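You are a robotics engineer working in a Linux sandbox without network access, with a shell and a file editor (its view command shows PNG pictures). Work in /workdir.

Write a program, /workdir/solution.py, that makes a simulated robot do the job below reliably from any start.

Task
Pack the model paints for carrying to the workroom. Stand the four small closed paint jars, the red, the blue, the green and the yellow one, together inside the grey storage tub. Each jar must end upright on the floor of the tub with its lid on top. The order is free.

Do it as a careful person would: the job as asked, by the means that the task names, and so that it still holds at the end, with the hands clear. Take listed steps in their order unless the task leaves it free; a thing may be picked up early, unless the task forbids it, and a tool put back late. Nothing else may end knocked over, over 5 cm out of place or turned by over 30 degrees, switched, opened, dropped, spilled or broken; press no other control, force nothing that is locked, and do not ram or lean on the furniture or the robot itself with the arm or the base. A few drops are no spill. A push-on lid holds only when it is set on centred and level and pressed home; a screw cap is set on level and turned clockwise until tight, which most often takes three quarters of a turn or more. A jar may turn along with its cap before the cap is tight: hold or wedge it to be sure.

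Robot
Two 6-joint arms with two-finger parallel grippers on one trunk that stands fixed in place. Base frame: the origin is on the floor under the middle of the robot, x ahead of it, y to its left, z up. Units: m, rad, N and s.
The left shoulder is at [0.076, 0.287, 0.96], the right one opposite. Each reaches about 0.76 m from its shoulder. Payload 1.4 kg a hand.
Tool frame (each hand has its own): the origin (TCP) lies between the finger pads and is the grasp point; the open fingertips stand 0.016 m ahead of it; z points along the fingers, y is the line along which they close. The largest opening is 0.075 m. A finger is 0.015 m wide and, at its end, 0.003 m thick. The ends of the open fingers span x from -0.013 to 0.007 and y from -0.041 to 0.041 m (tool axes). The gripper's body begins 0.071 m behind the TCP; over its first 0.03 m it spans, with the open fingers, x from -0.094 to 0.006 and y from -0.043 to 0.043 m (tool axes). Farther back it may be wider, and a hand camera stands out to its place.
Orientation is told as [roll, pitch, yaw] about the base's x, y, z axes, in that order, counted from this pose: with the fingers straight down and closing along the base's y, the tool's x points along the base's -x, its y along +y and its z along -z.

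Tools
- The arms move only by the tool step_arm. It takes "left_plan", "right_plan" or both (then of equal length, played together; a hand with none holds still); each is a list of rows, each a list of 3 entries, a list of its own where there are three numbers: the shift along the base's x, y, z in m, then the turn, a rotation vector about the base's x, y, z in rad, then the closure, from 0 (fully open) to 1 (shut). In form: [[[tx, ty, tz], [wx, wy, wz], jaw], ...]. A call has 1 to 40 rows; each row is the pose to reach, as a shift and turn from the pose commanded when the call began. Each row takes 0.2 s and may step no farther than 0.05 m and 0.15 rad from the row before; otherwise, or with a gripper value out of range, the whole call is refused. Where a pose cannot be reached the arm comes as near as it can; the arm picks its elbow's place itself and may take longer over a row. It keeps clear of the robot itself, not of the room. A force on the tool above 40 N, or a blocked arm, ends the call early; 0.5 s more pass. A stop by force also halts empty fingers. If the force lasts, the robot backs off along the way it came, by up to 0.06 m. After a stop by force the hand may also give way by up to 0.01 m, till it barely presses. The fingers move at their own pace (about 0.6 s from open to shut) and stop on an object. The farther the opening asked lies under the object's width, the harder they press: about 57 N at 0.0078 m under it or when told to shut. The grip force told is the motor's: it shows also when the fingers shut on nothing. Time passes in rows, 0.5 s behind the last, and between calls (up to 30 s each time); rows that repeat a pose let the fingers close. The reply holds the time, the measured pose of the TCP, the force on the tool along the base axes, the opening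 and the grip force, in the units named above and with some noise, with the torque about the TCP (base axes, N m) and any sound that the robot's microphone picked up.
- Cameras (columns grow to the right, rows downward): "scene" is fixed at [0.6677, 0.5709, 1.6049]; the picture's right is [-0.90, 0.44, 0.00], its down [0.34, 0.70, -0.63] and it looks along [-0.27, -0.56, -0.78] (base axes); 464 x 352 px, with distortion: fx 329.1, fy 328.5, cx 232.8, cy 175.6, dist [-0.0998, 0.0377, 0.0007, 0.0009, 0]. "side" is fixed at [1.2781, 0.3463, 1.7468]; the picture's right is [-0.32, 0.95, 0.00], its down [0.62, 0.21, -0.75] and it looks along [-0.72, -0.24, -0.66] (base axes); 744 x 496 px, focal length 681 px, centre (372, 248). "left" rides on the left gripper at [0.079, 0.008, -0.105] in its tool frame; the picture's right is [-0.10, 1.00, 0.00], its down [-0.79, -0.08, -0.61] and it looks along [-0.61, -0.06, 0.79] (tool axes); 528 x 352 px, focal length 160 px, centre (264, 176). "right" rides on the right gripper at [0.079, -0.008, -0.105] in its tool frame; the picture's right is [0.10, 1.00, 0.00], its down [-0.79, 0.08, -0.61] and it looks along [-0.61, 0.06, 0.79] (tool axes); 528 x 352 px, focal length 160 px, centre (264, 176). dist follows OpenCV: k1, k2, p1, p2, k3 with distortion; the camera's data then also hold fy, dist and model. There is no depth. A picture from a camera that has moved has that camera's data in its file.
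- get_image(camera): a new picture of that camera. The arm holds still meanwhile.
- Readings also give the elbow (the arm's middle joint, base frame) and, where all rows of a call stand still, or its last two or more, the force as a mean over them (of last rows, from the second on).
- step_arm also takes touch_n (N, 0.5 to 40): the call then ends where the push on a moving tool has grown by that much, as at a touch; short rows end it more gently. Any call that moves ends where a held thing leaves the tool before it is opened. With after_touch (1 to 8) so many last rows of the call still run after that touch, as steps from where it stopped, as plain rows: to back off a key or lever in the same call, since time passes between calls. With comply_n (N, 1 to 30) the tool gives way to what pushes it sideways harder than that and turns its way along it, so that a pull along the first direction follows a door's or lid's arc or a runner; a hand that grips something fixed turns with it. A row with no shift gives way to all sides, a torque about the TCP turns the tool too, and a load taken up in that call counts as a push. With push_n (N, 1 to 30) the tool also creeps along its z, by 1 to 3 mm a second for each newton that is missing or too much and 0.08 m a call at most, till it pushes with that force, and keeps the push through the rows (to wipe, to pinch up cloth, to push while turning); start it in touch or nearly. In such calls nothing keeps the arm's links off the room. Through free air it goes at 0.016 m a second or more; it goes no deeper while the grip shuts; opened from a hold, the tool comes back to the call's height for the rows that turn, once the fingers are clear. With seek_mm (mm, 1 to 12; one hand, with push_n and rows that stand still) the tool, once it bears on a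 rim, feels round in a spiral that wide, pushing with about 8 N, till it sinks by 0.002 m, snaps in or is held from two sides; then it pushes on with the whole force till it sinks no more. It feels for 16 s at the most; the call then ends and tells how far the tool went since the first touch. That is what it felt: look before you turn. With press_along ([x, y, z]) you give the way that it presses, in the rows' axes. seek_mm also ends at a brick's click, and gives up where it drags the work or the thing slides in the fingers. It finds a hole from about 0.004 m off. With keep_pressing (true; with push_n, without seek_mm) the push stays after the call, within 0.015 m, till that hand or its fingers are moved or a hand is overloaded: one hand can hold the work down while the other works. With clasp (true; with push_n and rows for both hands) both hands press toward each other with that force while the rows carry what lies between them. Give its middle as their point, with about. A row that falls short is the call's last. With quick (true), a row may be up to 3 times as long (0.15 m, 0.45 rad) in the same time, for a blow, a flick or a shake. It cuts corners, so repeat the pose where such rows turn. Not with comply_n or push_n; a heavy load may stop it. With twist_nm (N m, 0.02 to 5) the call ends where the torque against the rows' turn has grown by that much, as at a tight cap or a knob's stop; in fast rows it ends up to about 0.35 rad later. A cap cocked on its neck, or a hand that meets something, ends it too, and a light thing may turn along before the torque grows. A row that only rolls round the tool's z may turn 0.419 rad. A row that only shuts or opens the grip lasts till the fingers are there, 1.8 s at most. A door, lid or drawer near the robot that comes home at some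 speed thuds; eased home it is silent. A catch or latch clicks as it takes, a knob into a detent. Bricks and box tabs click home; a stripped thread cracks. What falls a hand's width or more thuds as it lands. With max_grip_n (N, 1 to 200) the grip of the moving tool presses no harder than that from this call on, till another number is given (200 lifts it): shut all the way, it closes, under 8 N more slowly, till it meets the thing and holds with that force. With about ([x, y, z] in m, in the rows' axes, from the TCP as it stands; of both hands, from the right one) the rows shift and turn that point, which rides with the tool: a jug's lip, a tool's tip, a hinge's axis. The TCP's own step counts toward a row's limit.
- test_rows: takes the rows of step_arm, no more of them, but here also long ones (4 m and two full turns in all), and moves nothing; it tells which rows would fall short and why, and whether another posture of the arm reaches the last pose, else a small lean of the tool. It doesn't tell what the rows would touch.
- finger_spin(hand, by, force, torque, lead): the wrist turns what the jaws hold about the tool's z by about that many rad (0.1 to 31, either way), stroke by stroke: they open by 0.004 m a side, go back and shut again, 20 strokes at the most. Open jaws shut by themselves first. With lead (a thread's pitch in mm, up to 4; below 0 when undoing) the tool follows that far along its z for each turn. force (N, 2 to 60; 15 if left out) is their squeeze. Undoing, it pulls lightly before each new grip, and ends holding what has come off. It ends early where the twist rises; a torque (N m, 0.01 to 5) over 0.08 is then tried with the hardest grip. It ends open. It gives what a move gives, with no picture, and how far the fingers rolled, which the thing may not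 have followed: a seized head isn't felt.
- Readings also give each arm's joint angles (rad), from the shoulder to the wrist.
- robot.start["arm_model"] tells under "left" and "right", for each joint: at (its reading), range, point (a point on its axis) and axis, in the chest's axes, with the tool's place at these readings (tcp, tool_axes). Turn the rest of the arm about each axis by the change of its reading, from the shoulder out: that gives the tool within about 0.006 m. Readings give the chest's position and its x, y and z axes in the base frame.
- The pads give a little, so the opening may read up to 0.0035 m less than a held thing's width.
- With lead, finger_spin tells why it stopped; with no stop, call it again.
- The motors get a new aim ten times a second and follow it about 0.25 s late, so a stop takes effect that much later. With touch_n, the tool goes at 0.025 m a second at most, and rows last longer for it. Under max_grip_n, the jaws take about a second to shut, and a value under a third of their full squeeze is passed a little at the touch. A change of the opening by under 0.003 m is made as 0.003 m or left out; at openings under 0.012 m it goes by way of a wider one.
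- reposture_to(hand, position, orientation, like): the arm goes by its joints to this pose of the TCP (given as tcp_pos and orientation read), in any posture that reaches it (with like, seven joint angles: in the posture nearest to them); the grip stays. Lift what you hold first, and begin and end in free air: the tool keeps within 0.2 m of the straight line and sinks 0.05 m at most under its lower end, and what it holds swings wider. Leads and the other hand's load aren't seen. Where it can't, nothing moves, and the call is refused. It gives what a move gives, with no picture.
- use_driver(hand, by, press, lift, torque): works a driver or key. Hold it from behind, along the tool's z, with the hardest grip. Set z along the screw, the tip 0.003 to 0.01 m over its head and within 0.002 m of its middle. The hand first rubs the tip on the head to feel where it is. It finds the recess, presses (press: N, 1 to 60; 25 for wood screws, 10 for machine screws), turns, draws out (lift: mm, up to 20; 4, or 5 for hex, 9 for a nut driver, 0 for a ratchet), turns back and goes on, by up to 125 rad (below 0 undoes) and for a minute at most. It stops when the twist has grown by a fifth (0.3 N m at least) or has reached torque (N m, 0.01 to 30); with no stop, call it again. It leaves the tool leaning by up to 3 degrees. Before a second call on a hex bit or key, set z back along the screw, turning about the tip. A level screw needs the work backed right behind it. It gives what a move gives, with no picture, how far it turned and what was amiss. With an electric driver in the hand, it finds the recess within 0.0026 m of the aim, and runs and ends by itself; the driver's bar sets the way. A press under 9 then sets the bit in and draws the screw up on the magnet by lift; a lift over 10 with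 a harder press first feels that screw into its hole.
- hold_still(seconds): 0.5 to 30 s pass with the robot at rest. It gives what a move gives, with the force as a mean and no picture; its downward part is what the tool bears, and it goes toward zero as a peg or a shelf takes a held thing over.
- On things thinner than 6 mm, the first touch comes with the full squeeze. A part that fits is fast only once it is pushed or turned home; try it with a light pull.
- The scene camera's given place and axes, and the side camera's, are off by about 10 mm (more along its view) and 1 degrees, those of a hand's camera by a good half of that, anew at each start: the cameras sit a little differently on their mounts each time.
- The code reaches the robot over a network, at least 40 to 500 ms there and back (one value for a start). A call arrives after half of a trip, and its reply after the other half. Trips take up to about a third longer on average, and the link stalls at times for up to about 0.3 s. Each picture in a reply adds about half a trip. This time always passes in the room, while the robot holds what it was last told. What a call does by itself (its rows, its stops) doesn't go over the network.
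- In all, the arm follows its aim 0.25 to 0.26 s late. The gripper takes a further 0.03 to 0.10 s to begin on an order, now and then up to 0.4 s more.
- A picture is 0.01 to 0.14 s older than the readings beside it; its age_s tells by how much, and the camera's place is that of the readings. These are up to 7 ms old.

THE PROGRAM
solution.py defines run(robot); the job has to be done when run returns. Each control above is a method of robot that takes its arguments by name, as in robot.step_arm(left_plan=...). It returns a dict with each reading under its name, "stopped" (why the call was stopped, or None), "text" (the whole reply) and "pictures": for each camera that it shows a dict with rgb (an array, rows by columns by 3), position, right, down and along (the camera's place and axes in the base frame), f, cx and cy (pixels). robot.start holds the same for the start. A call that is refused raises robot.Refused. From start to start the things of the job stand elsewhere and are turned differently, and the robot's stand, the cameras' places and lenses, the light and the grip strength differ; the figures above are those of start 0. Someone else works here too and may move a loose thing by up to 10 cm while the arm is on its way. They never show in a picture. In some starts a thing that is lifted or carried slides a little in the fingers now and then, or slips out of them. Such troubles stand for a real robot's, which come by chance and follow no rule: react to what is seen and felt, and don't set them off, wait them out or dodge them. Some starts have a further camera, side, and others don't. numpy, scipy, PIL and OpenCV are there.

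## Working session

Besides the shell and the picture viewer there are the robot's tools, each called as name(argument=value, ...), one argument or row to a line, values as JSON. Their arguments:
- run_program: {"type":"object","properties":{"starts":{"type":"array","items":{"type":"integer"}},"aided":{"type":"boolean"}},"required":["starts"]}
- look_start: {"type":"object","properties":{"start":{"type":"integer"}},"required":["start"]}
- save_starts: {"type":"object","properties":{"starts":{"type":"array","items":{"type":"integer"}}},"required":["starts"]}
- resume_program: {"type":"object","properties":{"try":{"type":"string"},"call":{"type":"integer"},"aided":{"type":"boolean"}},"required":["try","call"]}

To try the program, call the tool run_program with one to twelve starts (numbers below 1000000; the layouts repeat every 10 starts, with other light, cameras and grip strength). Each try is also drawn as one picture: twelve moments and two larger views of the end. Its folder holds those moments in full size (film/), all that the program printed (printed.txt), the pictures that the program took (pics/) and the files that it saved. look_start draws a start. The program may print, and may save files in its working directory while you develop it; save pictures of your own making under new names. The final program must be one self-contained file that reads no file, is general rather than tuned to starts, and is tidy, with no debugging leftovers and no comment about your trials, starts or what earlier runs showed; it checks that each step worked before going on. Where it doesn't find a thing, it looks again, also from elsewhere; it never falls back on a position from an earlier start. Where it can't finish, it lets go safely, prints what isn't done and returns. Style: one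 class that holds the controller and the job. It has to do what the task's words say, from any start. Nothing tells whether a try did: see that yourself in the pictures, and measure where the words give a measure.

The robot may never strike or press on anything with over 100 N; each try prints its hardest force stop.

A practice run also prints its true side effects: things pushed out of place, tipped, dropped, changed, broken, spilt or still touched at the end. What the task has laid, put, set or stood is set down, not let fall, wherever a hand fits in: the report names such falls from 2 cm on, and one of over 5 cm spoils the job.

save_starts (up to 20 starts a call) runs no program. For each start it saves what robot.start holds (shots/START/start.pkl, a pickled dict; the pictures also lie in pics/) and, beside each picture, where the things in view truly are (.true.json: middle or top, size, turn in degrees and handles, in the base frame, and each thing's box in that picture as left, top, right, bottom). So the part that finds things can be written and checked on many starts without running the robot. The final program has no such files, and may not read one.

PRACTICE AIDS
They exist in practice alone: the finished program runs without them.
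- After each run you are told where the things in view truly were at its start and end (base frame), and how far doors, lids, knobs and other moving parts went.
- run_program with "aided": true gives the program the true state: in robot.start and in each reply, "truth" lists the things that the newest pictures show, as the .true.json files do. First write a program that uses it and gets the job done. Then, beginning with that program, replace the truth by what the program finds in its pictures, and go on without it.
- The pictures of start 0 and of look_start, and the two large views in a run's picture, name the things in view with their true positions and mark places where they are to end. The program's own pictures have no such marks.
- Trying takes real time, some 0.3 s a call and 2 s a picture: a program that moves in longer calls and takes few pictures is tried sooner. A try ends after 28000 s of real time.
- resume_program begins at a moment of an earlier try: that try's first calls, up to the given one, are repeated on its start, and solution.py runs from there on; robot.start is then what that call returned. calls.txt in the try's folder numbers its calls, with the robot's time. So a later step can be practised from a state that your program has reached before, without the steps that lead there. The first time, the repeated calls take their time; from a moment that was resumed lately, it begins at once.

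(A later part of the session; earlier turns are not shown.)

```bash
cd /workdir && ls src && wc -l src/*.py && cat src/*.py | head -520
```

```text
00_head.py
10_cam.py
20_tub.py
25_jar.py
30_kin.py
40_plan.py
50_move.py
60_job.py
   71 src/00_head.py
  117 src/10_cam.py
  124 src/20_tub.py
  192 src/25_jar.py
   89 src/30_kin.py
  239 src/40_plan.py
  104 src/50_move.py
  299 src/60_job.py
 1235 total
"""Stands the red, blue, green and yellow paint jars upright in the grey storage tub."""
from types import SimpleNamespace

import cv2
import numpy as np
from scipy.optimize import least_squares
from scipy.spatial.transform import Rotation, Slerp

# Sizes of the things of the job, in metres.
TUB_HALF = np.array([0.15, 0.11])
TUB_HEIGHT = 0.11
TUB_WALL = 0.003
TUB_FLOOR = 0.004
JAR_RADIUS = 0.0175
JAR_HEIGHT = 0.049
CAP_RADIUS = 0.0165
BODY_BAND = (0.004, 0.031)  # heights over the foot of a jar between which it has its full width
LABEL_BAND = (0.008, 0.023)  # heights of the white label over the foot of a jar
COLOURS = {  # hues (degrees) of each paint, and its least saturation in shade and where sunlight bleaches it
    "red": (-25, 11, (0.28, 0.24)), "blue": (186, 250, (0.34, 0.22)),
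    "green": (80, 170, (0.18, 0.18)), "yellow": (39, 78, (0.17, 0.06))}
WORK_AREA = np.array([[0.22, -0.62], [0.8, 0.62]])  # corners of the part of the desk that is searched
DESK_RANGE = (0.68, 0.84)  # heights at which the desk's top is looked for

# How far a camera may truly be from where it is told to be: turn (rad), then shift (m).
HAND_DOUBT = np.repeat([0.04, 0.006], 3)
FIXED_DOUBT = np.repeat([0.015, 0.012], 3)

# The hands.
ARMS = ("left", "right")
UP = np.array([0.0, 0.0, 1.0])
FINGERS_DOWN = np.diag([-1.0, 1.0, -1.0])
PAD = np.array([-0.003, 0.0, 0.0])  # middle of the finger pads in the tool frame
FINGER_OUTLINE = np.array([  # corners of one open finger and of its rail, in the tool frame
    [4.2, 37.4, 16.5], [11.2, 37.7, -58.9], [-6.1, 37.4, 16.0], [-44.4, 37.5, -39.2],
    [6.6, 39.8, 14.2], [8.5, 43.4, -15.0], [10.6, 58.4, -57.2], [11.0, 58.4, -74.0],
    [-1.0, 42.7, -70.6], [-2.3, 42.8, -80.6], [-0.5, 30.2, -70.5]]) / 1000
FINGER_EDGES = ((0, 1), (2, 3), (4, 5), (5, 6), (8, 9), (8, 10))
FULL_GAP = 0.075
PICK_PLAY = 0.026  # by how much the fingers are wider than a jar when they come down on it
RELEASE_PLAY = 0.019  # and when they leave it
GRIP_HEIGHT = 0.03  # of the pads over the foot of a jar
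GRIP_FORCE = 30.0
BLOCKING_FORCE = 15.0  # upward push on the tool beyond what friction in the joints explains
CARRY_HEIGHT = 0.175  # of the pads over the desk
LOOKOUTS = (  # places of the left pads and (yaw, pitch) from which the desk is seen; mirrored for the right hand
    (0.35, 0.34, 1.04, 0.0, 0.35), (0.44, 0.40, 1.0, -0.3, 0.55), (0.36, 0.22, 1.02, 0.2, 0.5))
JOINT_MARGIN = 0.04
PITCHES = np.arange(-45, 56, 5)  # forward leans of the fingers that are considered, in degrees
MOST_ROUNDS = 30


class PaintPacker:
    """Finds the tub and the jars, plans the grips, drives the arms and checks the result."""

    def __init__(self, robot):
        self.robot = robot
        self.state = robot.start
        self.cameras = list(robot.start["pictures"])
        self.arms = [self.build_arm(name) for name in ARMS]
        self.random = np.random.default_rng(0)
        self.camera_errors = {}
        self.desk = None  # height of its top
        self.tub = None  # x, y and yaw
        self.jars = {}  # by colour: centre, axis (toward the lid) and whether it was seen so from close by
        self.homes = {}  # by colour: where the jar first stood on the desk
        self.detours_made = dict.fromkeys(COLOURS, 0)
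        self.misses = {colour: [] for colour in COLOURS}  # places where a close look showed no such jar
        self.setbacks = []  # points and angles that the hand could not get to
        self.load = None  # the jar that is held, and how

    # ------------------------------------------------------------------ pictures

    def read_pose(self, arm):
        """TCP and tool axes as the motors tell them."""
        turn = Rotation.from_euler("xyz", self.state[arm.name + "_orientation"])
        return np.array(self.state[arm.name + "_tcp_pos"]), turn.as_matrix() @ FINGERS_DOWN

    def true_pose(self, arm):
        """TCP and tool axes, corrected by what the hand's camera has shown."""
        tcp, axes = self.read_pose(arm)
        return tcp + arm.error[3:], Rotation.from_rotvec(arm.error[:3]).as_matrix() @ axes

    def look(self, camera):
        return self.make_view(camera, self.robot.get_image(camera=camera)["pictures"][camera])

    def make_view(self, camera, picture):
        """An undistorted picture with its gradients. `error` (turn about `pivot`, shift) corrects its pose."""
        rgb = np.ascontiguousarray(picture["rgb"], dtype=np.uint8)
        focal = np.array([picture["f"], picture.get("fy", picture["f"])])
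        centre = np.array([picture["cx"], picture["cy"]]) - 0.5
        if picture.get("dist") is not None:
            matrix = np.array([[focal[0], 0, centre[0]], [0, focal[1], centre[1]], [0, 0, 1]])
            rgb = cv2.undistort(rgb, matrix, np.array(picture["dist"], float))
        lab = cv2.cvtColor(rgb.astype(np.float32) / 255, cv2.COLOR_RGB2LAB)
        lab = cv2.GaussianBlur(lab, (0, 0), 0.9)
        view = SimpleNamespace(
            name=camera, rgb=rgb, focal=focal, centre=centre, arm=None, tints={},
            gradient=[cv2.Sobel(lab, -1, 1, 0) / 8, cv2.Sobel(lab, -1, 0, 1) / 8],
            axes=np.array([picture["right"], picture["down"], picture["along"]], float).T,
            position=np.array(picture["position"], float), hidden=np.zeros(rgb.shape[:2], np.float32))
        view.pivot, view.error = view.position, self.camera_errors.get(camera, np.zeros(6))
        for arm in self.arms:
            if arm.name == camera:
                view.arm, view.error, view.gap = arm, arm.error, self.state[camera + "_finger_gap"]
                view.pivot, view.tool = self.read_pose(arm)
                view.position = view.position + view.tool @ arm.mount
                self.mask_hand(view)
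        return view

    @staticmethod
    def camera_poses(view, errors):
        errors = np.atleast_2d(errors)
        turn = Rotation.from_rotvec(errors[:, :3]).as_matrix()
        return view.pivot + turn @ (view.position - view.pivot) + errors[:, 3:], turn @ view.axes

    def project(self, view, points, errors=None):
        """Pixels of points (m, 3) or of n sets of them, for one camera error or n of them: (n, m, 2)."""
        position, axes = self.camera_poses(view, view.error if errors is None else errors)
        seen = (points - position[:, None]) @ axes
        return seen[..., :2] / np.maximum(seen[..., 2:], 1e-3) * view.focal + view.centre

    def rays(self, view, pixels):
        """The camera's place and the unit directions through these pixels."""
        position, axes = self.camera_poses(view, view.error)
        flat = (np.asarray(pixels, float) - view.centre) / view.focal
        directions = flat @ axes[0, :, :2].T + axes[0, :, 2]
        return position[0], directions / np.linalg.norm(directions, axis=-1, keepdims=True)

    @staticmethod
    def sample(image, pixels, outside=0.0):
        return cv2.remap(image, np.clip(pixels, -9, 9999).astype(np.float32), None, cv2.INTER_LINEAR,
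                         borderMode=cv2.BORDER_CONSTANT, borderValue=outside)

    def edge_support(self, view, pixels, further):
        """From 0 to 1: how clearly an edge runs from each pixel toward its `further` one."""
        along = further - pixels
        along = (along / (np.linalg.norm(along, axis=-1, keepdims=True) + 1e-9)).astype(np.float32)
        du, dv = (self.sample(gradient, pixels) for gradient in view.gradient)
        across, lengthwise = du * along[..., 1:] - dv * along[..., :1], du * along[..., :1] + dv * along[..., 1:]
        across, lengthwise = (np.sqrt(np.einsum("...k,...k", part, part)) for part in (across, lengthwise))
        return np.maximum(across - 2 * lengthwise, 0) / (across + 1.5)

    def maximise(self, score, seeds, spread, rounds=16, count=300):
        """Random search that narrows in on the best of the seeds; gives the best parameters and score."""
        values = score(seeds)
        for step in range(rounds):
            best = np.argsort(-values)[:20]
            parent, one, other = seeds[self.random.choice(best, (3, count))]
            jitter = self.random.normal(size=parent.shape) * self.random.uniform(0, 1, (count, 1))
            fresh = parent + 0.5 * (one - other) + jitter * np.asarray(spread) * 0.8 ** step
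            seeds, values = np.vstack([seeds[best], fresh]), np.r_[values[best], score(fresh)]
        return seeds[values.argmax()], values.max()

    @staticmethod
    def along_segments(starts, ends, count):
        """Evenly spaced points on each segment, and for each a point a little further along."""
        shares = ((np.arange(count) + 0.5) / count)[:, None]
        return [(starts[:, None] + (shares + extra) * (ends - starts)[:, None]).reshape(-1, 3) for extra in (0, 0.01)]

    def mask_hand(self, view):
        """Marks the pixels that the hand itself covers in its camera's picture."""
        finger = FINGER_OUTLINE[:8] - [0, (FULL_GAP - view.gap) / 2, 0]
        body = self.combinations([0.012, -0.09], [-0.045, 0.045], [-0.062, -0.1])
        motor = self.combinations([-0.015, -0.07], [-0.03, 0.03], [-0.1, -0.16])
        for part in (finger, finger * [1, -1, 1], body, motor):
            pixels = self.project(view, view.pivot + part @ view.tool.T, np.zeros(6))[0]
            cv2.fillConvexPoly(view.hidden, cv2.convexHull(pixels.round().astype(np.int32)), 1.0)
        view.hidden = cv2.dilate(view.hidden, np.ones((3, 3), np.uint8))

    def calibrate_mount(self, arm, views):
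        """Finds where the camera truly sits on the hand, from the outline of the open fingers."""
        starts, ends = (np.vstack([FINGER_OUTLINE[list(index)] * [1, side, 1] for side in (1, -1)])
                        for index in zip(*FINGER_EDGES))
        outline = self.along_segments(starts, ends, 10)

        def score(shifts):
            total = -0.003 * ((shifts / 0.006) ** 2).sum(axis=1)
            for view in views:
                errors = np.c_[np.zeros_like(shifts), shifts @ view.tool.T]
                pixels = (self.project(view, view.pivot + points @ view.tool.T, errors) for points in outline)
                total += self.edge_support(view, *pixels).mean(axis=1) / len(views)
            return total

        shift, quality = self.maximise(score, self.random.normal(size=(5000, 3)) * 0.006, 0.002)
        if quality > 0.3:
            arm.mount = arm.mount + shift

    # ------------------------------------------------------------------ seeing the tub

    @staticmethod
    def greyness(view):
        """+1 on grey, -1 on the warm wood of the desk, 0 where the hand is in the way."""
        if "grey" not in view.tints:
            red, _, blue = cv2.split(cv2.GaussianBlur(view.rgb.astype(np.float32), (0, 0), 0.8))
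            warmth = (red - blue) / (red + blue + 10)
            view.tints["grey"] = np.clip((0.17 - warmth) / 0.13, -1, 1) * (1 - view.hidden)
        return view.tints["grey"]

    def tub_evidence(self, view, poses, errors):
        """How well tub poses (x, y, yaw, desk height) with these camera errors fit the picture.

        Gives the summed evidence along the tub's edges and the number of edge points in view.
        """
        count = max(len(poses), len(errors))
        poses = np.broadcast_to(poses, (count, 4))
        turn = Rotation.from_euler("z", poses[:, 2:3]).as_matrix()
        origin = poses[:, None, [0, 1, 3]]
        eye = ((self.camera_poses(view, errors)[0][:, None] - origin) @ turn)[:, 0]
        normals = np.array([[1, 0, 0], [0, 1, 0], [-1, 0, 0], [0, -1, 0]])
        facing = eye @ normals.T > np.tile(TUB_HALF, 2)
        after = np.roll(facing, -1, axis=1)
        starts = np.array([[1, -1, 0], [1, 1, 0], [-1, 1, 0], [-1, -1, 0]]) * np.r_[TUB_HALF, 0]
        ends = np.roll(starts, -1, axis=0)
        posts = ends - np.sign(ends) * 0.0015

        def pixels_of(points):
            return self.project(view, origin + points @ turn.transpose(0, 2, 1), errors)

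        grey = self.greyness(view)
        foot, middle, rim = np.outer([0.002, TUB_HEIGHT / 2, TUB_HEIGHT - 0.001], UP)
        total, in_view = np.zeros(count), np.zeros(count)
        for first, last, number, shown, outline in (
                (starts + rim, ends + rim, 14, np.ones_like(facing), ~facing),
                (starts + foot, ends + foot, 10, facing, facing),
                (posts + foot, posts + rim, 6, facing ^ after, facing ^ after)):
            points, further = self.along_segments(first, last, number)
            shown, outline = np.repeat(shown, number, axis=1), np.repeat(outline, number, axis=1)
            inset = TUB_WALL * np.repeat(normals, number, axis=0) * ~outline[..., None]
            pixels, further = pixels_of(points - inset), pixels_of(further - inset)
            inward = (further - pixels)[..., ::-1] * [1, -1]
            inward *= np.sign((inward * (pixels_of(points + 0.02 * (middle - points)) - pixels)).sum(-1))[..., None]
            inward /= np.linalg.norm(inward, axis=-1, keepdims=True) + 1e-9
            within, beyond = (sum(self.sample(grey, pixels + side * reach * inward) for reach in (2, 5, 11)) / 3
                              for side in (1, -1))
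            colour = np.where(outline, (within - beyond) / 2, np.minimum(beyond, 0)) + np.minimum(within, 0)
            weight = shown * (1 - self.sample(view.hidden, pixels, 1.0))
            total += (weight * (self.edge_support(view, pixels, further) - 0.15 + 0.6 * colour)).sum(axis=1)
            in_view += weight.sum(axis=1)
        opening = self.combinations(np.linspace(-0.12, 0.12, 5), np.linspace(-0.08, 0.08, 4), [TUB_HEIGHT])
        return total + 0.6 * np.minimum(self.sample(grey, pixels_of(opening)), 0).sum(axis=1), in_view

    def search_tub(self, view, low, high):
        """The tub pose within these bounds that fits one picture best, with the camera error, and its quality."""
        poses = self.random.uniform(low, high, (12000, 4))
        values = np.concatenate([self.tub_evidence(view, part, view.error[None])[0] for part in np.split(poses, 6)])
        doubt = HAND_DOUBT if view.arm else FIXED_DOUBT

        def score(both):
            stray = np.maximum(np.maximum(low - both[:, :4], both[:, :4] - high), 0)[:, [0, 1, 3]].sum(axis=1)
            return (self.tub_evidence(view, both[:, :4], both[:, 4:])[0] - 2000 * stray
                    - 0.5 * (((both[:, 4:] - view.error) / doubt) ** 2).sum(axis=1))

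        fits = []
        for _ in range(3):
            best = poses[values.argmax()]
            alike = (np.hypot(*(poses - best)[:, :2].T) < 0.1) & (np.abs(np.sin(poses[:, 2] - best[2])) < 0.5)
            seeds = poses[np.argsort(-np.where(alike, values, -np.inf))[:20]]
            spread = np.r_[0.015, 0.015, 0.12, 0.05 * (high[3] - low[3]), 0.5 * doubt]
< truncated 108 characters >
            values[alike] = -np.inf
        both = max(fits, key=lambda fit: fit[1])[0]
        evidence, in_view = self.tub_evidence(view, both[None, :4], both[None, 4:])
        return SimpleNamespace(view=view, pose=both[:4], error=both[4:], doubt=doubt,
                               quality=evidence[0] / max(in_view[0], 45))

    def error_for(self, fit, pose):
        """The camera error that explains the same picture if the tub stands at another pose."""
        turn = Rotation.from_euler("z", self.wrap(2 * (pose[2] - fit.pose[2])) / 2)
        pivot = turn.apply(fit.view.pivot + fit.error[3:] - fit.pose[[0, 1, 3]]) + pose[[0, 1, 3]]
        return np.r_[(turn * Rotation.from_rotvec(fit.error[:3])).as_rotvec(), pivot - fit.view.pivot]

    def adopt_error(self, view, error):
        view.error = error
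        if view.arm:
            view.arm.error = error
        else:
            self.camera_errors[view.name] = error

    def find_tub(self, views):
        """Sets the tub's pose and the desk's height from the pictures that agree on them."""
        heights = DESK_RANGE if self.desk is None else (self.desk - 0.01, self.desk + 0.01)
        low, high = np.array([0.25, -0.35, 0, heights[0]]), np.array([0.8, 0.35, np.pi, heights[1]])
        fits = [fit for fit in (self.search_tub(view, low, high) for view in views) if fit.quality > 0.35]
        groups = [[fit for fit in fits if np.linalg.norm(self.error_for(fit, lead.pose) / fit.doubt) < 8]
                  for lead in fits]
        group = max(groups, key=lambda members: sum(fit.quality for fit in members), default=[])
        if sum(fit.quality for fit in group) < 0.9:
            return False
        pose = least_squares(lambda pose: np.concatenate([self.error_for(fit, pose) / fit.doubt for fit in group]),
                             group[0].pose, x_scale=0.01, loss="soft_l1", f_scale=2).x
        self.tub, self.desk = pose[:3], pose[3]
        for fit in group:
            self.adopt_error(fit.view, self.error_for(fit, pose))
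        for view in views:
            self.anchor(view)
        return True

    def anchor(self, view):
        """Corrects the pose of a picture, and of the hand that took it, by the tub. False if the tub isn't there."""
        pose, doubt = np.r_[self.tub, self.desk][None], 0.7 * (HAND_DOUBT if view.arm else FIXED_DOUBT)

        def score(errors):
            return self.tub_evidence(view, pose, errors)[0] - 0.5 * (((errors - view.error) / doubt) ** 2).sum(axis=1)

        seeds = view.error + self.random.normal(size=(1500, 6)) * doubt * self.random.uniform(0, 1.3, (1500, 1))
        error = self.maximise(score, seeds, 0.4 * doubt)[0]
        (evidence, _), (in_view, expected) = self.tub_evidence(view, pose, np.array([error, view.error]))
        fits = evidence > max(9, in_view * (0.55 if view.arm else 0.42))
        if fits:
            self.adopt_error(view, error)
        return fits or expected < 30

    # ------------------------------------------------------------------ seeing the jars

    @staticmethod
    def tint(view, colour):
        """From -1 to +1: how much each pixel looks like one of the paints or like the "white" of a label."""
        if colour not in view.tints:
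            smooth = cv2.GaussianBlur(view.rgb.astype(np.float32) / 255, (0, 0), 0.6)
            hue, saturation, value = cv2.split(cv2.cvtColor(smooth, cv2.COLOR_RGB2HSV))
            hue, saturation = (hue + 60) % 360 - 60, saturation * value / (value + 0.01)
            lit = np.minimum(value / 0.2, 1)
            for name, (low, high, limits) in COLOURS.items():
                if name == "yellow":  # it lies close to the hue of wood, but is stronger where it turns orange
                    low = np.interp(saturation, [0.07, 0.15, 0.5, 0.76, 0.86], low + np.array([13, 2, 0, -6, -15]))
                least = np.interp(value, [0.55, 0.88], limits)
                strength = np.interp(saturation / least, [0.4, 1.0, 1.25], [-1, 0, 1])
                within = np.clip(np.minimum(hue - low, high - hue) / 4, -1, 1)
                view.tints[name] = (lit * np.minimum(within, strength)).astype(np.float32)
            view.tints["white"] = np.clip((0.22 - saturation) / 0.1, -1, 1)
        return view.tints[colour]

    def wall_depth(self, origin, rays):
        """How far each ray goes before it meets a wall of the tub."""
        start = self.to_tub(origin)
        heading = self.to_tub(origin + rays) - start + 1e-9
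        crossings = np.sort([(side * TUB_HALF - start) / heading for side in (-1, 1)], axis=0)
        depths = np.stack([crossings[0].max(axis=-1), crossings[1].min(axis=-1)])
        under_rim = origin[2] + depths * rays[:, 2] < self.desk + TUB_HEIGHT + 0.003
        met = (depths[0] < depths[1]) & (depths > 0) & under_rim
        return np.where(met, depths, np.inf).min(axis=0)

    @staticmethod
    def render_jar(origin, rays, centres, axes, blur):
        """For many jar poses, from 0 to 1: which rays meet the jar's paint, and which its label."""
        offset = (origin - centres + axes * JAR_HEIGHT / 2).astype(np.float32)
        rays, axes = rays.astype(np.float32), axes.astype(np.float32)
        level, climb = (offset * axes).sum(axis=1, keepdims=True), axes @ rays.T
        steep = np.clip(climb ** 2, 1e-5, 1 - 1e-5)
        depth = (level * climb - offset @ rays.T) / (1 - steep)
        nearest = level + depth * climb
        aside = np.maximum((offset ** 2).sum(axis=1, keepdims=True) - level ** 2 - (1 - steep) * depth ** 2, 1e-9)

        def soft(distance):
            return np.clip(0.5 + distance / np.float32(blur), 0, 1)

        def cylinder(low, high, radius):
            beyond = (np.clip(nearest, low, high) - nearest) ** 2 * (1 - steep) / steep
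            radial = np.sqrt(aside + beyond)
            return soft((radius - radial) * radial / np.sqrt(aside + beyond / steep))

        whole = np.maximum(cylinder(*BODY_BAND, JAR_RADIUS), cylinder(BODY_BAND[1], JAR_HEIGHT, CAP_RADIUS))
        entry = nearest - climb * np.sqrt(np.maximum(JAR_RADIUS ** 2 - aside, 0) / (1 - steep))
        label = whole * soft(np.minimum(entry - LABEL_BAND[0], LABEL_BAND[1] - entry) * np.sqrt(1 - steep))
        return whole - label, label

    def cut_patch(self, view, colour, centre):
        """Samples the picture round a place where a jar may be."""
        origin = self.camera_poses(view, view.error)[0][0]
        distance = np.linalg.norm(centre - origin)
        across = np.linalg.svd((centre - origin)[None])[2][1:]
        steps = np.linspace(-0.0455, 0.0455, 53)
        flat = self.combinations(steps, steps)
        pixels = self.project(view, centre + flat[np.hypot(*flat.T) < steps[-1]] @ across)
        rays = self.rays(view, pixels[0])[1]
        covered = [self.sample(view.hidden, pixels, 1.0)[0], self.wall_depth(origin, rays) < distance]
        covered += [self.sample(self.tint(view, other), pixels)[0] for other in COLOURS if other != colour]
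        paint = self.sample(self.tint(view, colour), pixels)[0]
        shown = np.where(paint > 0, 1, 1 - np.max(covered, axis=0)).astype(np.float32)
        pale = self.sample(view.rgb, pixels)[0].min(axis=1)
        white = self.sample(self.tint(view, "white"), pixels)[0]
        bright = np.minimum(white, np.interp(pale / (np.median(pale) + 5), [1.15, 1.45], [0, 1]))
        white = np.max([np.minimum(cue, np.interp(shown @ (cue > 0.3) / (shown.sum() + 1), [0.15, 0.26], [1, 0]))
                        for cue in (white, bright)], axis=0)  # what fills much of the patch is no label
        glare = (paint < 0) & (pale > 1.3 * np.median(pale) + 20)
        edges = np.sqrt(sum((self.sample(gradient, pixels)[0] ** 2).sum(axis=1) for gradient in view.gradient))
        return SimpleNamespace(
            origin=origin, rays=rays, shown=shown, white=(shown * white).astype(np.float32),
            paint=shown * np.where(glare, 0.4 * paint, paint), edges=shown * (edges / (edges + 8) - 0.25),
            blur=max(0.003, 2 * distance / view.focal[0]))

    def fit_jar(self, patch, centre, axes, doubt, sway=0.0):
        """The pose near `centre` and near one of the `axes` in which a jar fits a patch best.

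        `doubt` (m, along x, y and z) and `sway` (rad) tell how far it may be from them.
        """
        axes = np.atleast_2d(axes)

        def render(poses):
            directions = poses[:, 3:] / np.linalg.norm(poses[:, 3:], axis=1, keepdims=True)
            return self.render_jar(patch.origin, patch.rays, poses[:, :3], directions, patch.blur) + (directions,)

        def score(poses):
            paint, label, directions = render(poses)
            whole = paint + label
            outline = np.maximum(paint * (1 - paint), whole * (1 - whole))
            stray = (((poses[:, :3] - centre) / doubt) ** 2).sum(axis=1) / 2
            stray += (1 - (directions @ axes.T).max(axis=1)) / (sway + 0.001) ** 2
            return paint @ patch.paint + 0.5 * label @ patch.white + 4 * outline @ patch.edges - 2 * stray

        spread = np.r_[np.minimum(doubt, 0.006) * np.ones(3), [sway] * 3]
        seeds = np.c_[np.tile(centre, (240, 1)), np.resize(axes, (240, 3))] + self.random.normal(size=(240, 6)) * spread
        pose, value = self.maximise(score, seeds, spread / 2, rounds=12, count=80)
        paint, label, axis = (part[0] for part in render(pose[None]))
        found = patch.paint > 0
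        return SimpleNamespace(
            centre=pose[:3], axis=axis, value=value, shown=paint @ patch.shown / (paint.sum() + 1),
            match=paint @ found / (found.sum() - paint @ np.minimum(patch.paint, 0) + 20),
            label=label @ patch.white / (label @ patch.shown + 20))

    def paint_patches(self, view, colour):
        """Directions from the camera to the patches of one paint that could be a jar on the desk."""
        _, _, stats, middles = cv2.connectedComponentsWithStats((self.tint(view, colour) > 0).astype(np.uint8))
        origin, rays = self.rays(view, middles[1:])
        depth = (self.desk + 0.035 - origin[2]) / np.minimum(rays[:, 2], -0.05)
        slant = rays @ self.camera_poses(view, view.error)[1][0, :, 2]
        area = stats[1:, cv2.CC_STAT_AREA] * (depth / view.focal[0]) ** 2 * slant ** 3 / (2 * JAR_RADIUS) ** 2
        places = (origin + depth[:, None] * rays)[:, :2]
        likely = ((places > WORK_AREA[0]) & (places < WORK_AREA[1])).all(axis=1) & (area > 0.1) & (area < 2.5)
        return origin, rays[likely][np.argsort(-area[likely])[:6]]

    def sight_jar(self, view, colour, origin, ray):
        """The jar, standing, lying or on its lid, that best explains the paint seen along a ray."""
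        def place_at(height):
            return origin + ray * (self.desk + height - origin[2]) / ray[2]

        def fit_near(place, axes, sway=0.0):
            centre = np.r_[place[:2], self.ground(place) + self.rest_height(axes[0])]
            return self.fit_jar(patch, centre, axes, np.array([0.015, 0.015, 0.002]), sway)

        def credit(fit):
            as_known = known and fit.axis @ known.axis > 0.8 and np.linalg.norm(fit.centre - known.centre) < 0.02
            return fit.value + (30 * abs(fit.axis[2]) if as_known else 15 * fit.axis[2])

        known = self.jars.get(colour)
        patch = self.cut_patch(view, colour, place_at(0.03))
        ray = ray + (patch.paint > 0) @ patch.rays
        patch = self.cut_patch(view, colour, place_at(0.03))
        fit = fit_near(place_at(0.037), [UP])
        if fit.match < 0.8 or fit.label < 0.4:
            headings = np.radians(np.arange(0, 360, 12))
            lying = fit_near(place_at(JAR_RADIUS), np.c_[np.cos(headings), np.sin(headings), 0 * headings], 0.08)
            fallen = [fit_near(lying.centre, [way * self.at_rest(lying.axis)], 0.05) for way in (1, -1)]
            fit = max(fit, *fallen, fit_near(place_at(0.03), [-UP]), key=credit)
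        unusual = fit.axis[2] < 0.7 and self.outside_tub(fit.centre) > 0
        likeness = fit.match + 0.15 * fit.label - 0.08 * unusual
        distance = np.linalg.norm(fit.centre - origin)
        fit.sharpness = view.focal[0] / distance ** 2
        fit.clear = distance < 0.36 and fit.shown > 0.75
        fit.merit = 0.0 if fit.clear and likeness < 0.62 else (likeness - 0.4) * fit.shown
        return fit

    def locate(self, colour, views):
        """Updates where a jar is from these pictures. Tells whether they show it."""
        sightings, known = [], self.jars.get(colour)
        for view in views:
            origin, rays = self.paint_patches(view, colour)
            sightings += [self.sight_jar(view, colour, origin, ray) for ray in rays]
        sightings = [fit for fit in sightings if fit.merit > 0.05]

        def alike(lead):
            return [fit for fit in sightings if np.linalg.norm(fit.centre - lead.centre) < 0.025]

        def belief(lead):
            misses = sum(np.linalg.norm(lead.centre - place) < 0.025 for place in self.misses[colour])
            expectation = -0.1 * misses
            if known and not misses:
                moved = np.linalg.norm(lead.centre - known.centre)
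                expectation = np.interp(moved, [0.02, 0.04, 0.13, 0.2], [0.15, 0, 0, -0.1])
            return np.linalg.norm([fit.merit for fit in alike(lead)], 4) + expectation

        best = max(sightings, key=belief, default=None)
        if best is None or belief(best) < 0.26:
            return False
        fit = max(alike(best), key=lambda other: other.merit ** 2 * other.sharpness)
        unchanged = known and np.linalg.norm(fit.centre - known.centre) < 0.02 and fit.axis @ known.axis > 0.8
        self.note_jar(colour, fit.centre, fit.axis, bool(fit.clear or (unchanged and known.checked)))
        return True

    @staticmethod
    def at_rest(axis):
        """The nearest direction of its axis in which a jar can rest."""
        axis = axis * (UP if abs(axis[2]) > 0.7 else 1 - UP)
        return axis / np.linalg.norm(axis)

    @staticmethod
    def rest_height(axis):
        return JAR_HEIGHT / 2 if abs(axis[2]) > 0.7 else JAR_RADIUS

    def note_jar(self, colour, place, axis, checked):
        centre = np.r_[place[:2], self.ground(place) + self.rest_height(axis)]
        self.jars[colour] = SimpleNamespace(colour=colour, centre=centre, axis=self.at_rest(axis), checked=checked)

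    # ------------------------------------------------------------------ kinematics

    @staticmethod
    def attitude(yaw, pitch=0.0, roll=0.0):
        """Tool axes for a heading, a forward lean of the fingers and a sideways lean."""
        angles = np.stack(np.broadcast_arrays(yaw, roll, -np.asarray(pitch)), axis=-1)
        return Rotation.from_euler("ZXY", angles).as_matrix() @ FINGERS_DOWN

    @staticmethod
    def angles_of(axes):
        yaw, roll, pitch = Rotation.from_matrix(axes @ FINGERS_DOWN).as_euler("ZXY")
        return np.array([yaw, -pitch, roll])

    @staticmethod
    def wrap(angle):
        return (angle + np.pi) % (2 * np.pi) - np.pi
```

```bash
cd /workdir && cat src/30_kin.py src/40_plan.py
```

```text
    # ------------------------------------------------------------------ kinematics

    @staticmethod
    def attitude(yaw, pitch=0.0, roll=0.0):
        """Tool axes for a heading, a forward lean of the fingers and a sideways lean."""
        angles = np.stack(np.broadcast_arrays(yaw, roll, -np.asarray(pitch)), axis=-1)
        return Rotation.from_euler("ZXY", angles).as_matrix() @ FINGERS_DOWN

    @staticmethod
    def angles_of(axes):
        yaw, roll, pitch = Rotation.from_matrix(axes @ FINGERS_DOWN).as_euler("ZXY")
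        return np.array([yaw, -pitch, roll])

    @staticmethod
    def wrap(angle):
        return (angle + np.pi) % (2 * np.pi) - np.pi

    def build_arm(self, name):
        """Link lengths and joint limits of one arm, from the robot's own model."""
        model = self.state["arm_model"][name]
        chest = np.array(self.state["chest position"])
        point = np.array(model["point"]) + chest
        tcp, axes = np.array(model["tcp"]) + chest, np.array(model["tool_axes"]).T
        wrist = point[6] + axes[:, 2] * ((point[5] - point[6]) @ axes[:, 2])
        arm = SimpleNamespace(
            name=name, side=np.sign(point[0, 1]), base=point[0, :2],
            shoulder=(np.linalg.norm((point[1] - point[0])[:2]), point[1, 2]),
            upper=np.linalg.norm(point[3] - point[1]), fore=np.linalg.norm(point[4] - point[3]),
            neck=np.linalg.norm(wrist - point[4]), wrist=(wrist - tcp) @ axes,
            gap=FULL_GAP, sag=np.zeros(3), mount=np.zeros(3), error=np.zeros(6))
        used = [1, 3, 4, 5, 6]
        limits = np.array(model["range"])[used]
        offset = self.solve_arm(arm, tcp[None], axes[None])[0] - np.array(model["at"])[used]
        arm.limits = limits + offset[:, None]
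        arm.limits[3:] = limits[3:] - limits[3:].mean(axis=1, keepdims=True)
        arm.limits[1, 0] = 0.25  # never stretch the elbow straight
        return arm

    @staticmethod
    def solve_arm(arm, points, axes):
        """Shoulder, elbow and wrist angles for many tool poses. Out of reach, the elbow's is negative."""
        wrist = points + axes @ arm.wrist
        flat = wrist[:, :2] - arm.base
        radius = np.linalg.norm(flat, axis=1)
        out = np.c_[flat / radius[:, None], np.zeros(len(flat))]
        fingers = axes[:, :, 2]
        pitch = np.arctan2((fingers * out).sum(1), -fingers[:, 2])
        swing = np.arcsin(np.clip(fingers[:, 1] * out[:, 0] - fingers[:, 0] * out[:, 1], -1, 1))
        back = -out * np.cos(pitch)[:, None] - UP * np.sin(pitch)[:, None]
        roll = np.arctan2((axes[:, :, 1] * back).sum(1), (axes[:, :, 0] * back).sum(1))
        ahead = radius - arm.neck * np.sin(pitch) - arm.shoulder[0]
        above = wrist[:, 2] + arm.neck * np.cos(pitch) - arm.shoulder[1]
        cosine = (ahead ** 2 + above ** 2 - arm.upper ** 2 - arm.fore ** 2) / (2 * arm.upper * arm.fore)
        elbow = np.arccos(np.clip(cosine, -1, 1)) - np.maximum(cosine - 1, 0)
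        shoulder = np.arctan2(ahead, above) - np.arctan2(
            arm.fore * np.sin(elbow), arm.upper + arm.fore * np.cos(elbow))
        return np.c_[shoulder, elbow, np.pi - pitch - shoulder - elbow, swing, roll]

    @staticmethod
    def as_read(arm, points, axes):
        """What the motors must tell for the tool to be truly at these poses."""
        return points - arm.error[3:], Rotation.from_rotvec(-arm.error[:3]).as_matrix() @ axes

    def joint_room(self, arm, points, axes):
        """How far the joint nearest to its end is from it, for many tool poses."""
        angles = self.solve_arm(arm, *self.as_read(arm, points, axes))
        return np.minimum(angles - arm.limits[:, 0], arm.limits[:, 1] - angles).min(axis=1)

    @staticmethod
    def bearing(arm, points):
        return np.arctan2(points[..., 1] - arm.base[1], points[..., 0] - arm.base[0])

    def hinges(self, arm, points):
        """Level axes about which a tool at these points leans outward."""
        bearing = self.bearing(arm, points)
        return np.c_[np.sin(bearing), -np.cos(bearing), np.zeros(len(points))]

    def eased(self, arm, points, axes, margin=JOINT_MARGIN):
        """Leans each pose outward just as far as the arm needs to reach it; tells which it reaches."""
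        notch = Rotation.from_rotvec(0.02 * self.hinges(arm, points)).as_matrix()
        result, short = axes.copy(), np.arange(len(points))
        for _ in range(55):
            short = short[self.joint_room(arm, points[short], result[short]) < margin]
            if not len(short):
                break
            result[short] = notch[short] @ result[short]
        result[short] = axes[short]
        return result, ~np.isin(np.arange(len(points)), short)

    # ------------------------------------------------------------------ planning

    @staticmethod
    def hand_shape(arm, gap):
        """Balls (centres in the tool frame, radii) that cover the fingers, the body and the camera.

        The last one is for the wrist's motor, which stands out from there in the plane of the arm.
        """
        half = gap / 2
        mirrored = [
            ((0.004, half + 0.001, 0.014), (0.007, half + 0.004, -0.015), 3, 0.002),
            ((0.007, half + 0.004, -0.015), (0.009, half + 0.019, -0.058), 4, 0.002),
            ((-0.010, half + 0.001, 0.014), (-0.080, half + 0.003, -0.055), 6, 0.002),
            ((0.009, half + 0.018, -0.064), (-0.085, half + 0.018, -0.060), 6, 0.004),
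            ((-0.088, half + 0.018, -0.062), (-0.088, 0.010, -0.062), 3, 0.006),
            ((0.004, 0.041, -0.073), (-0.092, 0.041, -0.073), 3, 0.002)]
        single = [
            ((-0.010, 0.0, -0.112), (0.079, 0.008 * arm.side, -0.112), 7, 0.006),
            ((0.086, 0.008 * arm.side, -0.114), (0.086, 0.008 * arm.side, -0.114), 1, 0.018),
            ((-0.044, 0.0, -0.110), (-0.044, 0.0, -0.190), 4, 0.034),
            (arm.wrist, arm.wrist, 1, 0.04)]
        runs = [(np.linspace(a, b, n) * [1, s, 1], r) for a, b, n, r in mirrored for s in (1, -1)]
        runs += [(np.linspace(a, b, n), r) for a, b, n, r in single]
        centres = np.vstack([points for points, _ in runs])
        radii = np.concatenate([np.full(len(points), r) for points, r in runs])
        return centres, radii + 0.04 * np.linalg.norm(centres, axis=1)

    def to_tub(self, points):
        """Level coordinates along and across the tub."""
        x, y, yaw = self.tub
        return (points[..., :2] - [x, y]) @ np.array([[np.cos(yaw), -np.sin(yaw)], [np.sin(yaw), np.cos(yaw)]])

    @staticmethod
    def box_distance(first, second):
        return np.hypot(np.maximum(first, 0), np.maximum(second, 0)) + np.minimum(np.maximum(first, second), 0)

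    def outside_tub(self, points):
        """Level distance from the tub's outer wall; negative within it."""
        beyond = np.abs(self.to_tub(points)) - TUB_HALF
        return self.box_distance(beyond[..., 0], beyond[..., 1])

    def ground(self, points):
        return self.desk + TUB_FLOOR * (self.outside_tub(points) < 0)

    def clearance(self, arm, grips, axes, gap, others):
        """Least distance of the hand from the tub's walls, the ground and other jars, for many poses."""
        if len(grips) > 1000:
            return np.concatenate([self.clearance(arm, grips[first:first + 1000], axes[first:first + 1000], gap, others)
                                   for first in range(0, len(grips), 1000)])
        centres, radii = self.hand_shape(arm, gap)
        balls = grips[:, None] + (centres - PAD) @ axes.transpose(0, 2, 1)
        outward = np.cross(self.hinges(arm, balls[:, -1]), axes[:, :, 2])
        balls[:, -1] += 0.06 * outward / np.linalg.norm(outward, axis=1, keepdims=True)
        level = self.outside_tub(balls)
        level = np.where((self.outside_tub(grips) < 0)[:, None], -level - TUB_WALL, level)
        room = self.box_distance(level, balls[..., 2] - self.desk - TUB_HEIGHT)
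        over_ground = balls[..., 2] - self.ground(grips)[:, None]
        room = np.minimum(room, np.where(centres[:, 2] > -0.03, np.inf, over_ground))
        for jar in others:
            offset = balls - jar.centre
            along = offset @ jar.axis
            across = np.sqrt(np.maximum(np.einsum("...k,...k", offset, offset) - along ** 2, 0))
            room = np.minimum(room, self.box_distance(across - JAR_RADIUS, np.abs(along) - JAR_HEIGHT / 2))
        return (room - radii).min(axis=1)

    @staticmethod
    def cheapest(cost, group, count=1):
        """Indices of the `count` cheapest entries in each group."""
        order = np.lexsort((cost, group))
        rank = np.arange(len(order)) - np.searchsorted(group[order], group[order])
        return order[rank < count]

    @staticmethod
    def combinations(*values):
        return np.stack(np.meshgrid(*values, indexing="ij"), axis=-1).reshape(-1, len(values))

    @staticmethod
    def tightness(room):
        """Cost of a clearance. Using up the safety margin round the hand is a last resort."""
        return 10 * np.exp(-room / 0.008) + 5000 * np.maximum(-0.002 - room, 0)

    def options(self, arm, grips, angles, gap, others, cost):
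        """Those of many grip points and (yaw, pitch, roll) that the hand can come straight down to, with costs."""
        axes = self.attitude(*angles.T)
        joint_room = self.joint_room(arm, grips - axes @ PAD, axes)
        cost = cost + 4 * np.exp(-np.maximum(joint_room, 0) / 0.06) + 3 * angles[:, 1] ** 2 + 10 * angles[:, 2] ** 2
        cost += 0.15 * (angles[:, 0] - self.bearing(arm, grips)) ** 2
        for point, tried in self.setbacks:
            cost += 5 * np.exp(-(((grips - point) / 0.04) ** 2 + ((angles - tried) / 0.4) ** 2).sum(axis=1))
        live = np.flatnonzero(joint_room > JOINT_MARGIN)
        room = np.full(len(grips), np.inf)
        for rise in (0.0, 0.02, 0.045, 0.07, 0.1):
            if not len(live):
                break
            points = grips[live] + rise * UP
            leaning, reached = self.eased(arm, points - axes[live] @ PAD, axes[live])
            room[live] = np.minimum(room[live], self.clearance(arm, points, leaning, gap, others))
            live = live[reached & (room[live] > -0.007)]
            live = live[self.cheapest(cost[live] + self.tightness(room[live]), angles[live, 1], 500)]
        return SimpleNamespace(grips=grips[live], angles=angles[live], axes=axes[live],
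                               cost=cost[live] + self.tightness(room[live]))

    @staticmethod
    def as_held(axis, width):
        """A jar's axis in the tool frame once the pads have squared it up, from its sides or from its ends."""
        axis = axis * ([0, 1, 0] if width == JAR_HEIGHT else [1, 0, 1])
        return axis / (np.linalg.norm(axis, axis=-1, keepdims=True) + 1e-9)

    @staticmethod
    def grip_point(jar, width, roll):
        """Where the pads meet a jar; on a lying one, high enough for the fingertips to clear the ground."""
        if jar.axis[2]:
            return jar.centre + np.outer(np.full_like(roll, GRIP_HEIGHT - JAR_HEIGHT / 2), UP)
        return jar.centre + 0.006 * jar.axis * (width < JAR_HEIGHT) + np.outer(0.003 + 0.03 * np.abs(roll), UP)

    def pick_options(self, arm, jar, width):
        """Ways to grip a jar, each with the axis that the jar then has in the hand."""
        angles = np.radians(self.combinations(np.arange(-110, 111, 5), PITCHES, [-10, -5, 0, 5, 10]))
        angles[:, 0] += self.bearing(arm, jar.centre)
        axis = jar.axis @ self.attitude(*angles.T)
        skew = ((axis - self.as_held(axis, width)) ** 2).sum(axis=1)
        angles, skew = angles[skew < 0.15], skew[skew < 0.15]
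        picks = self.options(arm, self.grip_point(jar, width, angles[:, 2]), angles, width + PICK_PLAY,
                             self.others([jar]), 25 * skew)
        picks.held = self.as_held(jar.axis @ picks.axes, width)
        return picks

    def others(self, jars):
        return [other for other in self.jars.values() if other.colour not in [jar.colour for jar in jars]]

    @staticmethod
    def crowding(spots, neighbours):
        """Cost of standing a jar at each spot for its nearness to these neighbours."""
        distance = np.linalg.norm(spots[:, None, :2] - np.reshape(neighbours, (-1, 3))[:, :2], axis=-1)
        return np.exp((0.062 - distance) / 0.011).sum(axis=1)

    def tub_spots(self):
        x, y, yaw = self.tub
        local = self.combinations(np.linspace(-0.105, 0.105, 13), np.linspace(-0.066, 0.066, 9), [0.0])
        return Rotation.from_euler("z", yaw).apply(local) + [x, y, self.desk + TUB_FLOOR]

    def desk_spots(self):
        """Spots that are known to be on the desk and free: among the places where jars have stood."""
        places = np.array(list(self.homes.values()))
        toward = np.vstack([places, self.tub[:2]]) - places[:, None]
        toward *= np.minimum(0.05 / (np.linalg.norm(toward, axis=-1, keepdims=True) + 1e-9), 0.5)
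        spots = (places[:, None] + toward).reshape(-1, 2)
        return np.c_[spots, np.full(len(spots), self.desk)]

    def place_options(self, arm, spots, pitches, width, upright, others, reserved=()):
        """Ways to stand a jar, or to lay it, at one of the spots."""
        table = self.combinations(np.arange(len(spots)), np.arange(-105, 106, 15), pitches, [-6, 0, 6])
        index, angles = table[:, 0].astype(int), np.radians(table[:, 1:])
        angles[:, 0] += self.bearing(arm, spots)[index]
        grips = spots[index] + (GRIP_HEIGHT if upright else JAR_RADIUS + 0.004) * UP
        crowding = self.crowding(spots, [jar.centre for jar in others] + list(reserved))
        return self.options(arm, grips, angles, width + RELEASE_PLAY, others, crowding[index])

    def resting_costs(self, arm, ways, held, upright):
        """Cost of each way to set down (rows) for each axis that the jar may have in the hand (columns).

        A jar is laid with its lid toward the arm if possible, since it is then easy to stand up.
        """
        axes = (ways.axes @ held.T).transpose(0, 2, 1)
        tilt = np.abs(np.arccos(np.clip(axes[..., 2], -1, 1)) - (0 if upright else np.pi / 2))
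        cost = ways.cost[:, None] + np.where(tilt < (0.4 if self.load else 0.28), 35 * tilt ** 2, np.inf)
        if upright:
            return cost
        bearing = self.bearing(arm, ways.grips)[:, None]
        return cost + 3 * np.exp(2 * (axes[..., 0] * np.cos(bearing) + axes[..., 1] * np.sin(bearing)))

    def pair_up(self, arm, jar, width, ways, upright):
        """For each spot, the best plan to pick a jar up and set it down there in one of these ways."""
        picks = self.pick_options(arm, jar, width)
        if not len(picks.cost) or not len(ways.cost):
            return []
        best = self.cheapest(picks.cost, (picks.held * 12).round() @ [1, 100, 10000])
        costs = self.resting_costs(arm, ways, picks.held[best], upright) + picks.cost[best]
        pick, cost = best[costs.argmin(axis=1)], costs.min(axis=1)
        return [SimpleNamespace(jar=jar, arm=arm, width=width, upright=upright, cost=cost[way], reserved=[],
                                angles=picks.angles[pick[way]], pick_cost=picks.cost[pick[way]],
                                spot=ways.grips[way], spot_angles=ways.angles[way],
                                into_tub=self.outside_tub(ways.grips[way]) < 0)
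                for way in self.cheapest(cost, ways.grips @ [1, 1000, 0]) if np.isfinite(cost[way])]

    def arms_for(self, jar):
        return [arm for arm in self.arms if jar.centre[1] * arm.side > -0.15]

    def share_out(self, waiting):
        """Gives each waiting jar an arm, a way to grip it and a spot, so that all fit into the tub."""
        spots, width = self.tub_spots(), 2 * JAR_RADIUS
        costs, plans, ways = np.full((len(waiting), len(spots)), 100.0), {}, {}
        for row, jar in enumerate(waiting):
            for arm in self.arms_for(jar):
                if arm.name not in ways:
                    ways[arm.name] = self.place_options(arm, spots, PITCHES, width, True, self.others(waiting))
                for plan in self.pair_up(arm, jar, width, ways[arm.name], True):
                    key = row, np.linalg.norm(spots - plan.spot, axis=1).argmin()
                    if plan.cost < costs[key]:
                        costs[key], plans[key] = plan.cost, plan
        near = np.stack([self.crowding(spots, spot) for spot in spots])
        chosen, total = np.zeros((1, 0), int), np.zeros(1)
        for row in range(len(waiting)):
            grown = total[:, None] + costs[row] + sum(near[column] for column in chosen.T)
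            old, new = np.unravel_index(np.argsort(grown, axis=None)[:4000], grown.shape)
            chosen, total = np.c_[chosen[old], new], grown[old, new]
        plans = [plans[key] for key in enumerate(chosen[0]) if key in plans]
        for plan in plans:
            plan.reserved = [other.spot for other in plans if other is not plan]
        return plans

    def detours(self, jar):
        """Plans that put a jar down on the desk, from where it can be gripped better."""
        plans, middle = [], np.mean(list(self.homes.values()), axis=0)
        for width, upright in ((2 * JAR_RADIUS, True), (2 * JAR_RADIUS, False), (JAR_HEIGHT, False)):
            if (jar.axis[2] > 0 and not upright) or (jar.axis[2] and width == JAR_HEIGHT):
                continue
            for arm in self.arms_for(jar):
                ways = self.place_options(arm, self.desk_spots(), PITCHES, width, upright, self.others([jar]))
                stretch = np.maximum(np.linalg.norm(ways.grips[:, :2] - arm.base, axis=1) - 0.4, 0)
                toward_edge = np.maximum(middle[0] - 0.05 - ways.grips[:, 0], 0)
                ways.cost += 30 * stretch + 40 * toward_edge + np.exp((0.1 - self.outside_tub(ways.grips)) / 0.03)
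                ways.cost += (5 if upright else 10) * (1 + self.detours_made[jar.colour])
                plans += self.pair_up(arm, jar, width, ways, upright)
        return plans

    def next_plan(self, waiting):
        """The jar to move next, and how. Fallen jars come first, then those that are easiest to get at."""
        def rank(plan):
            way = np.linalg.norm(self.pads(plan.arm)[0][:2] - self.tub[:2])
            return plan.pick_cost + 3 * way + 8 * (plan.jar.axis[2] > 0) + 8 * self.detours_made[plan.jar.colour]

        direct, plans = self.share_out(waiting), []
        for jar in waiting:
            choice = [plan for plan in direct if plan.jar is jar]
            if self.homes and self.detours_made[jar.colour] < 4 and (not choice or choice[0].cost > 8):
                choice += self.detours(jar)
            plans += sorted(choice, key=lambda plan: plan.cost)[:1]
        return min(plans, key=rank, default=None)
```

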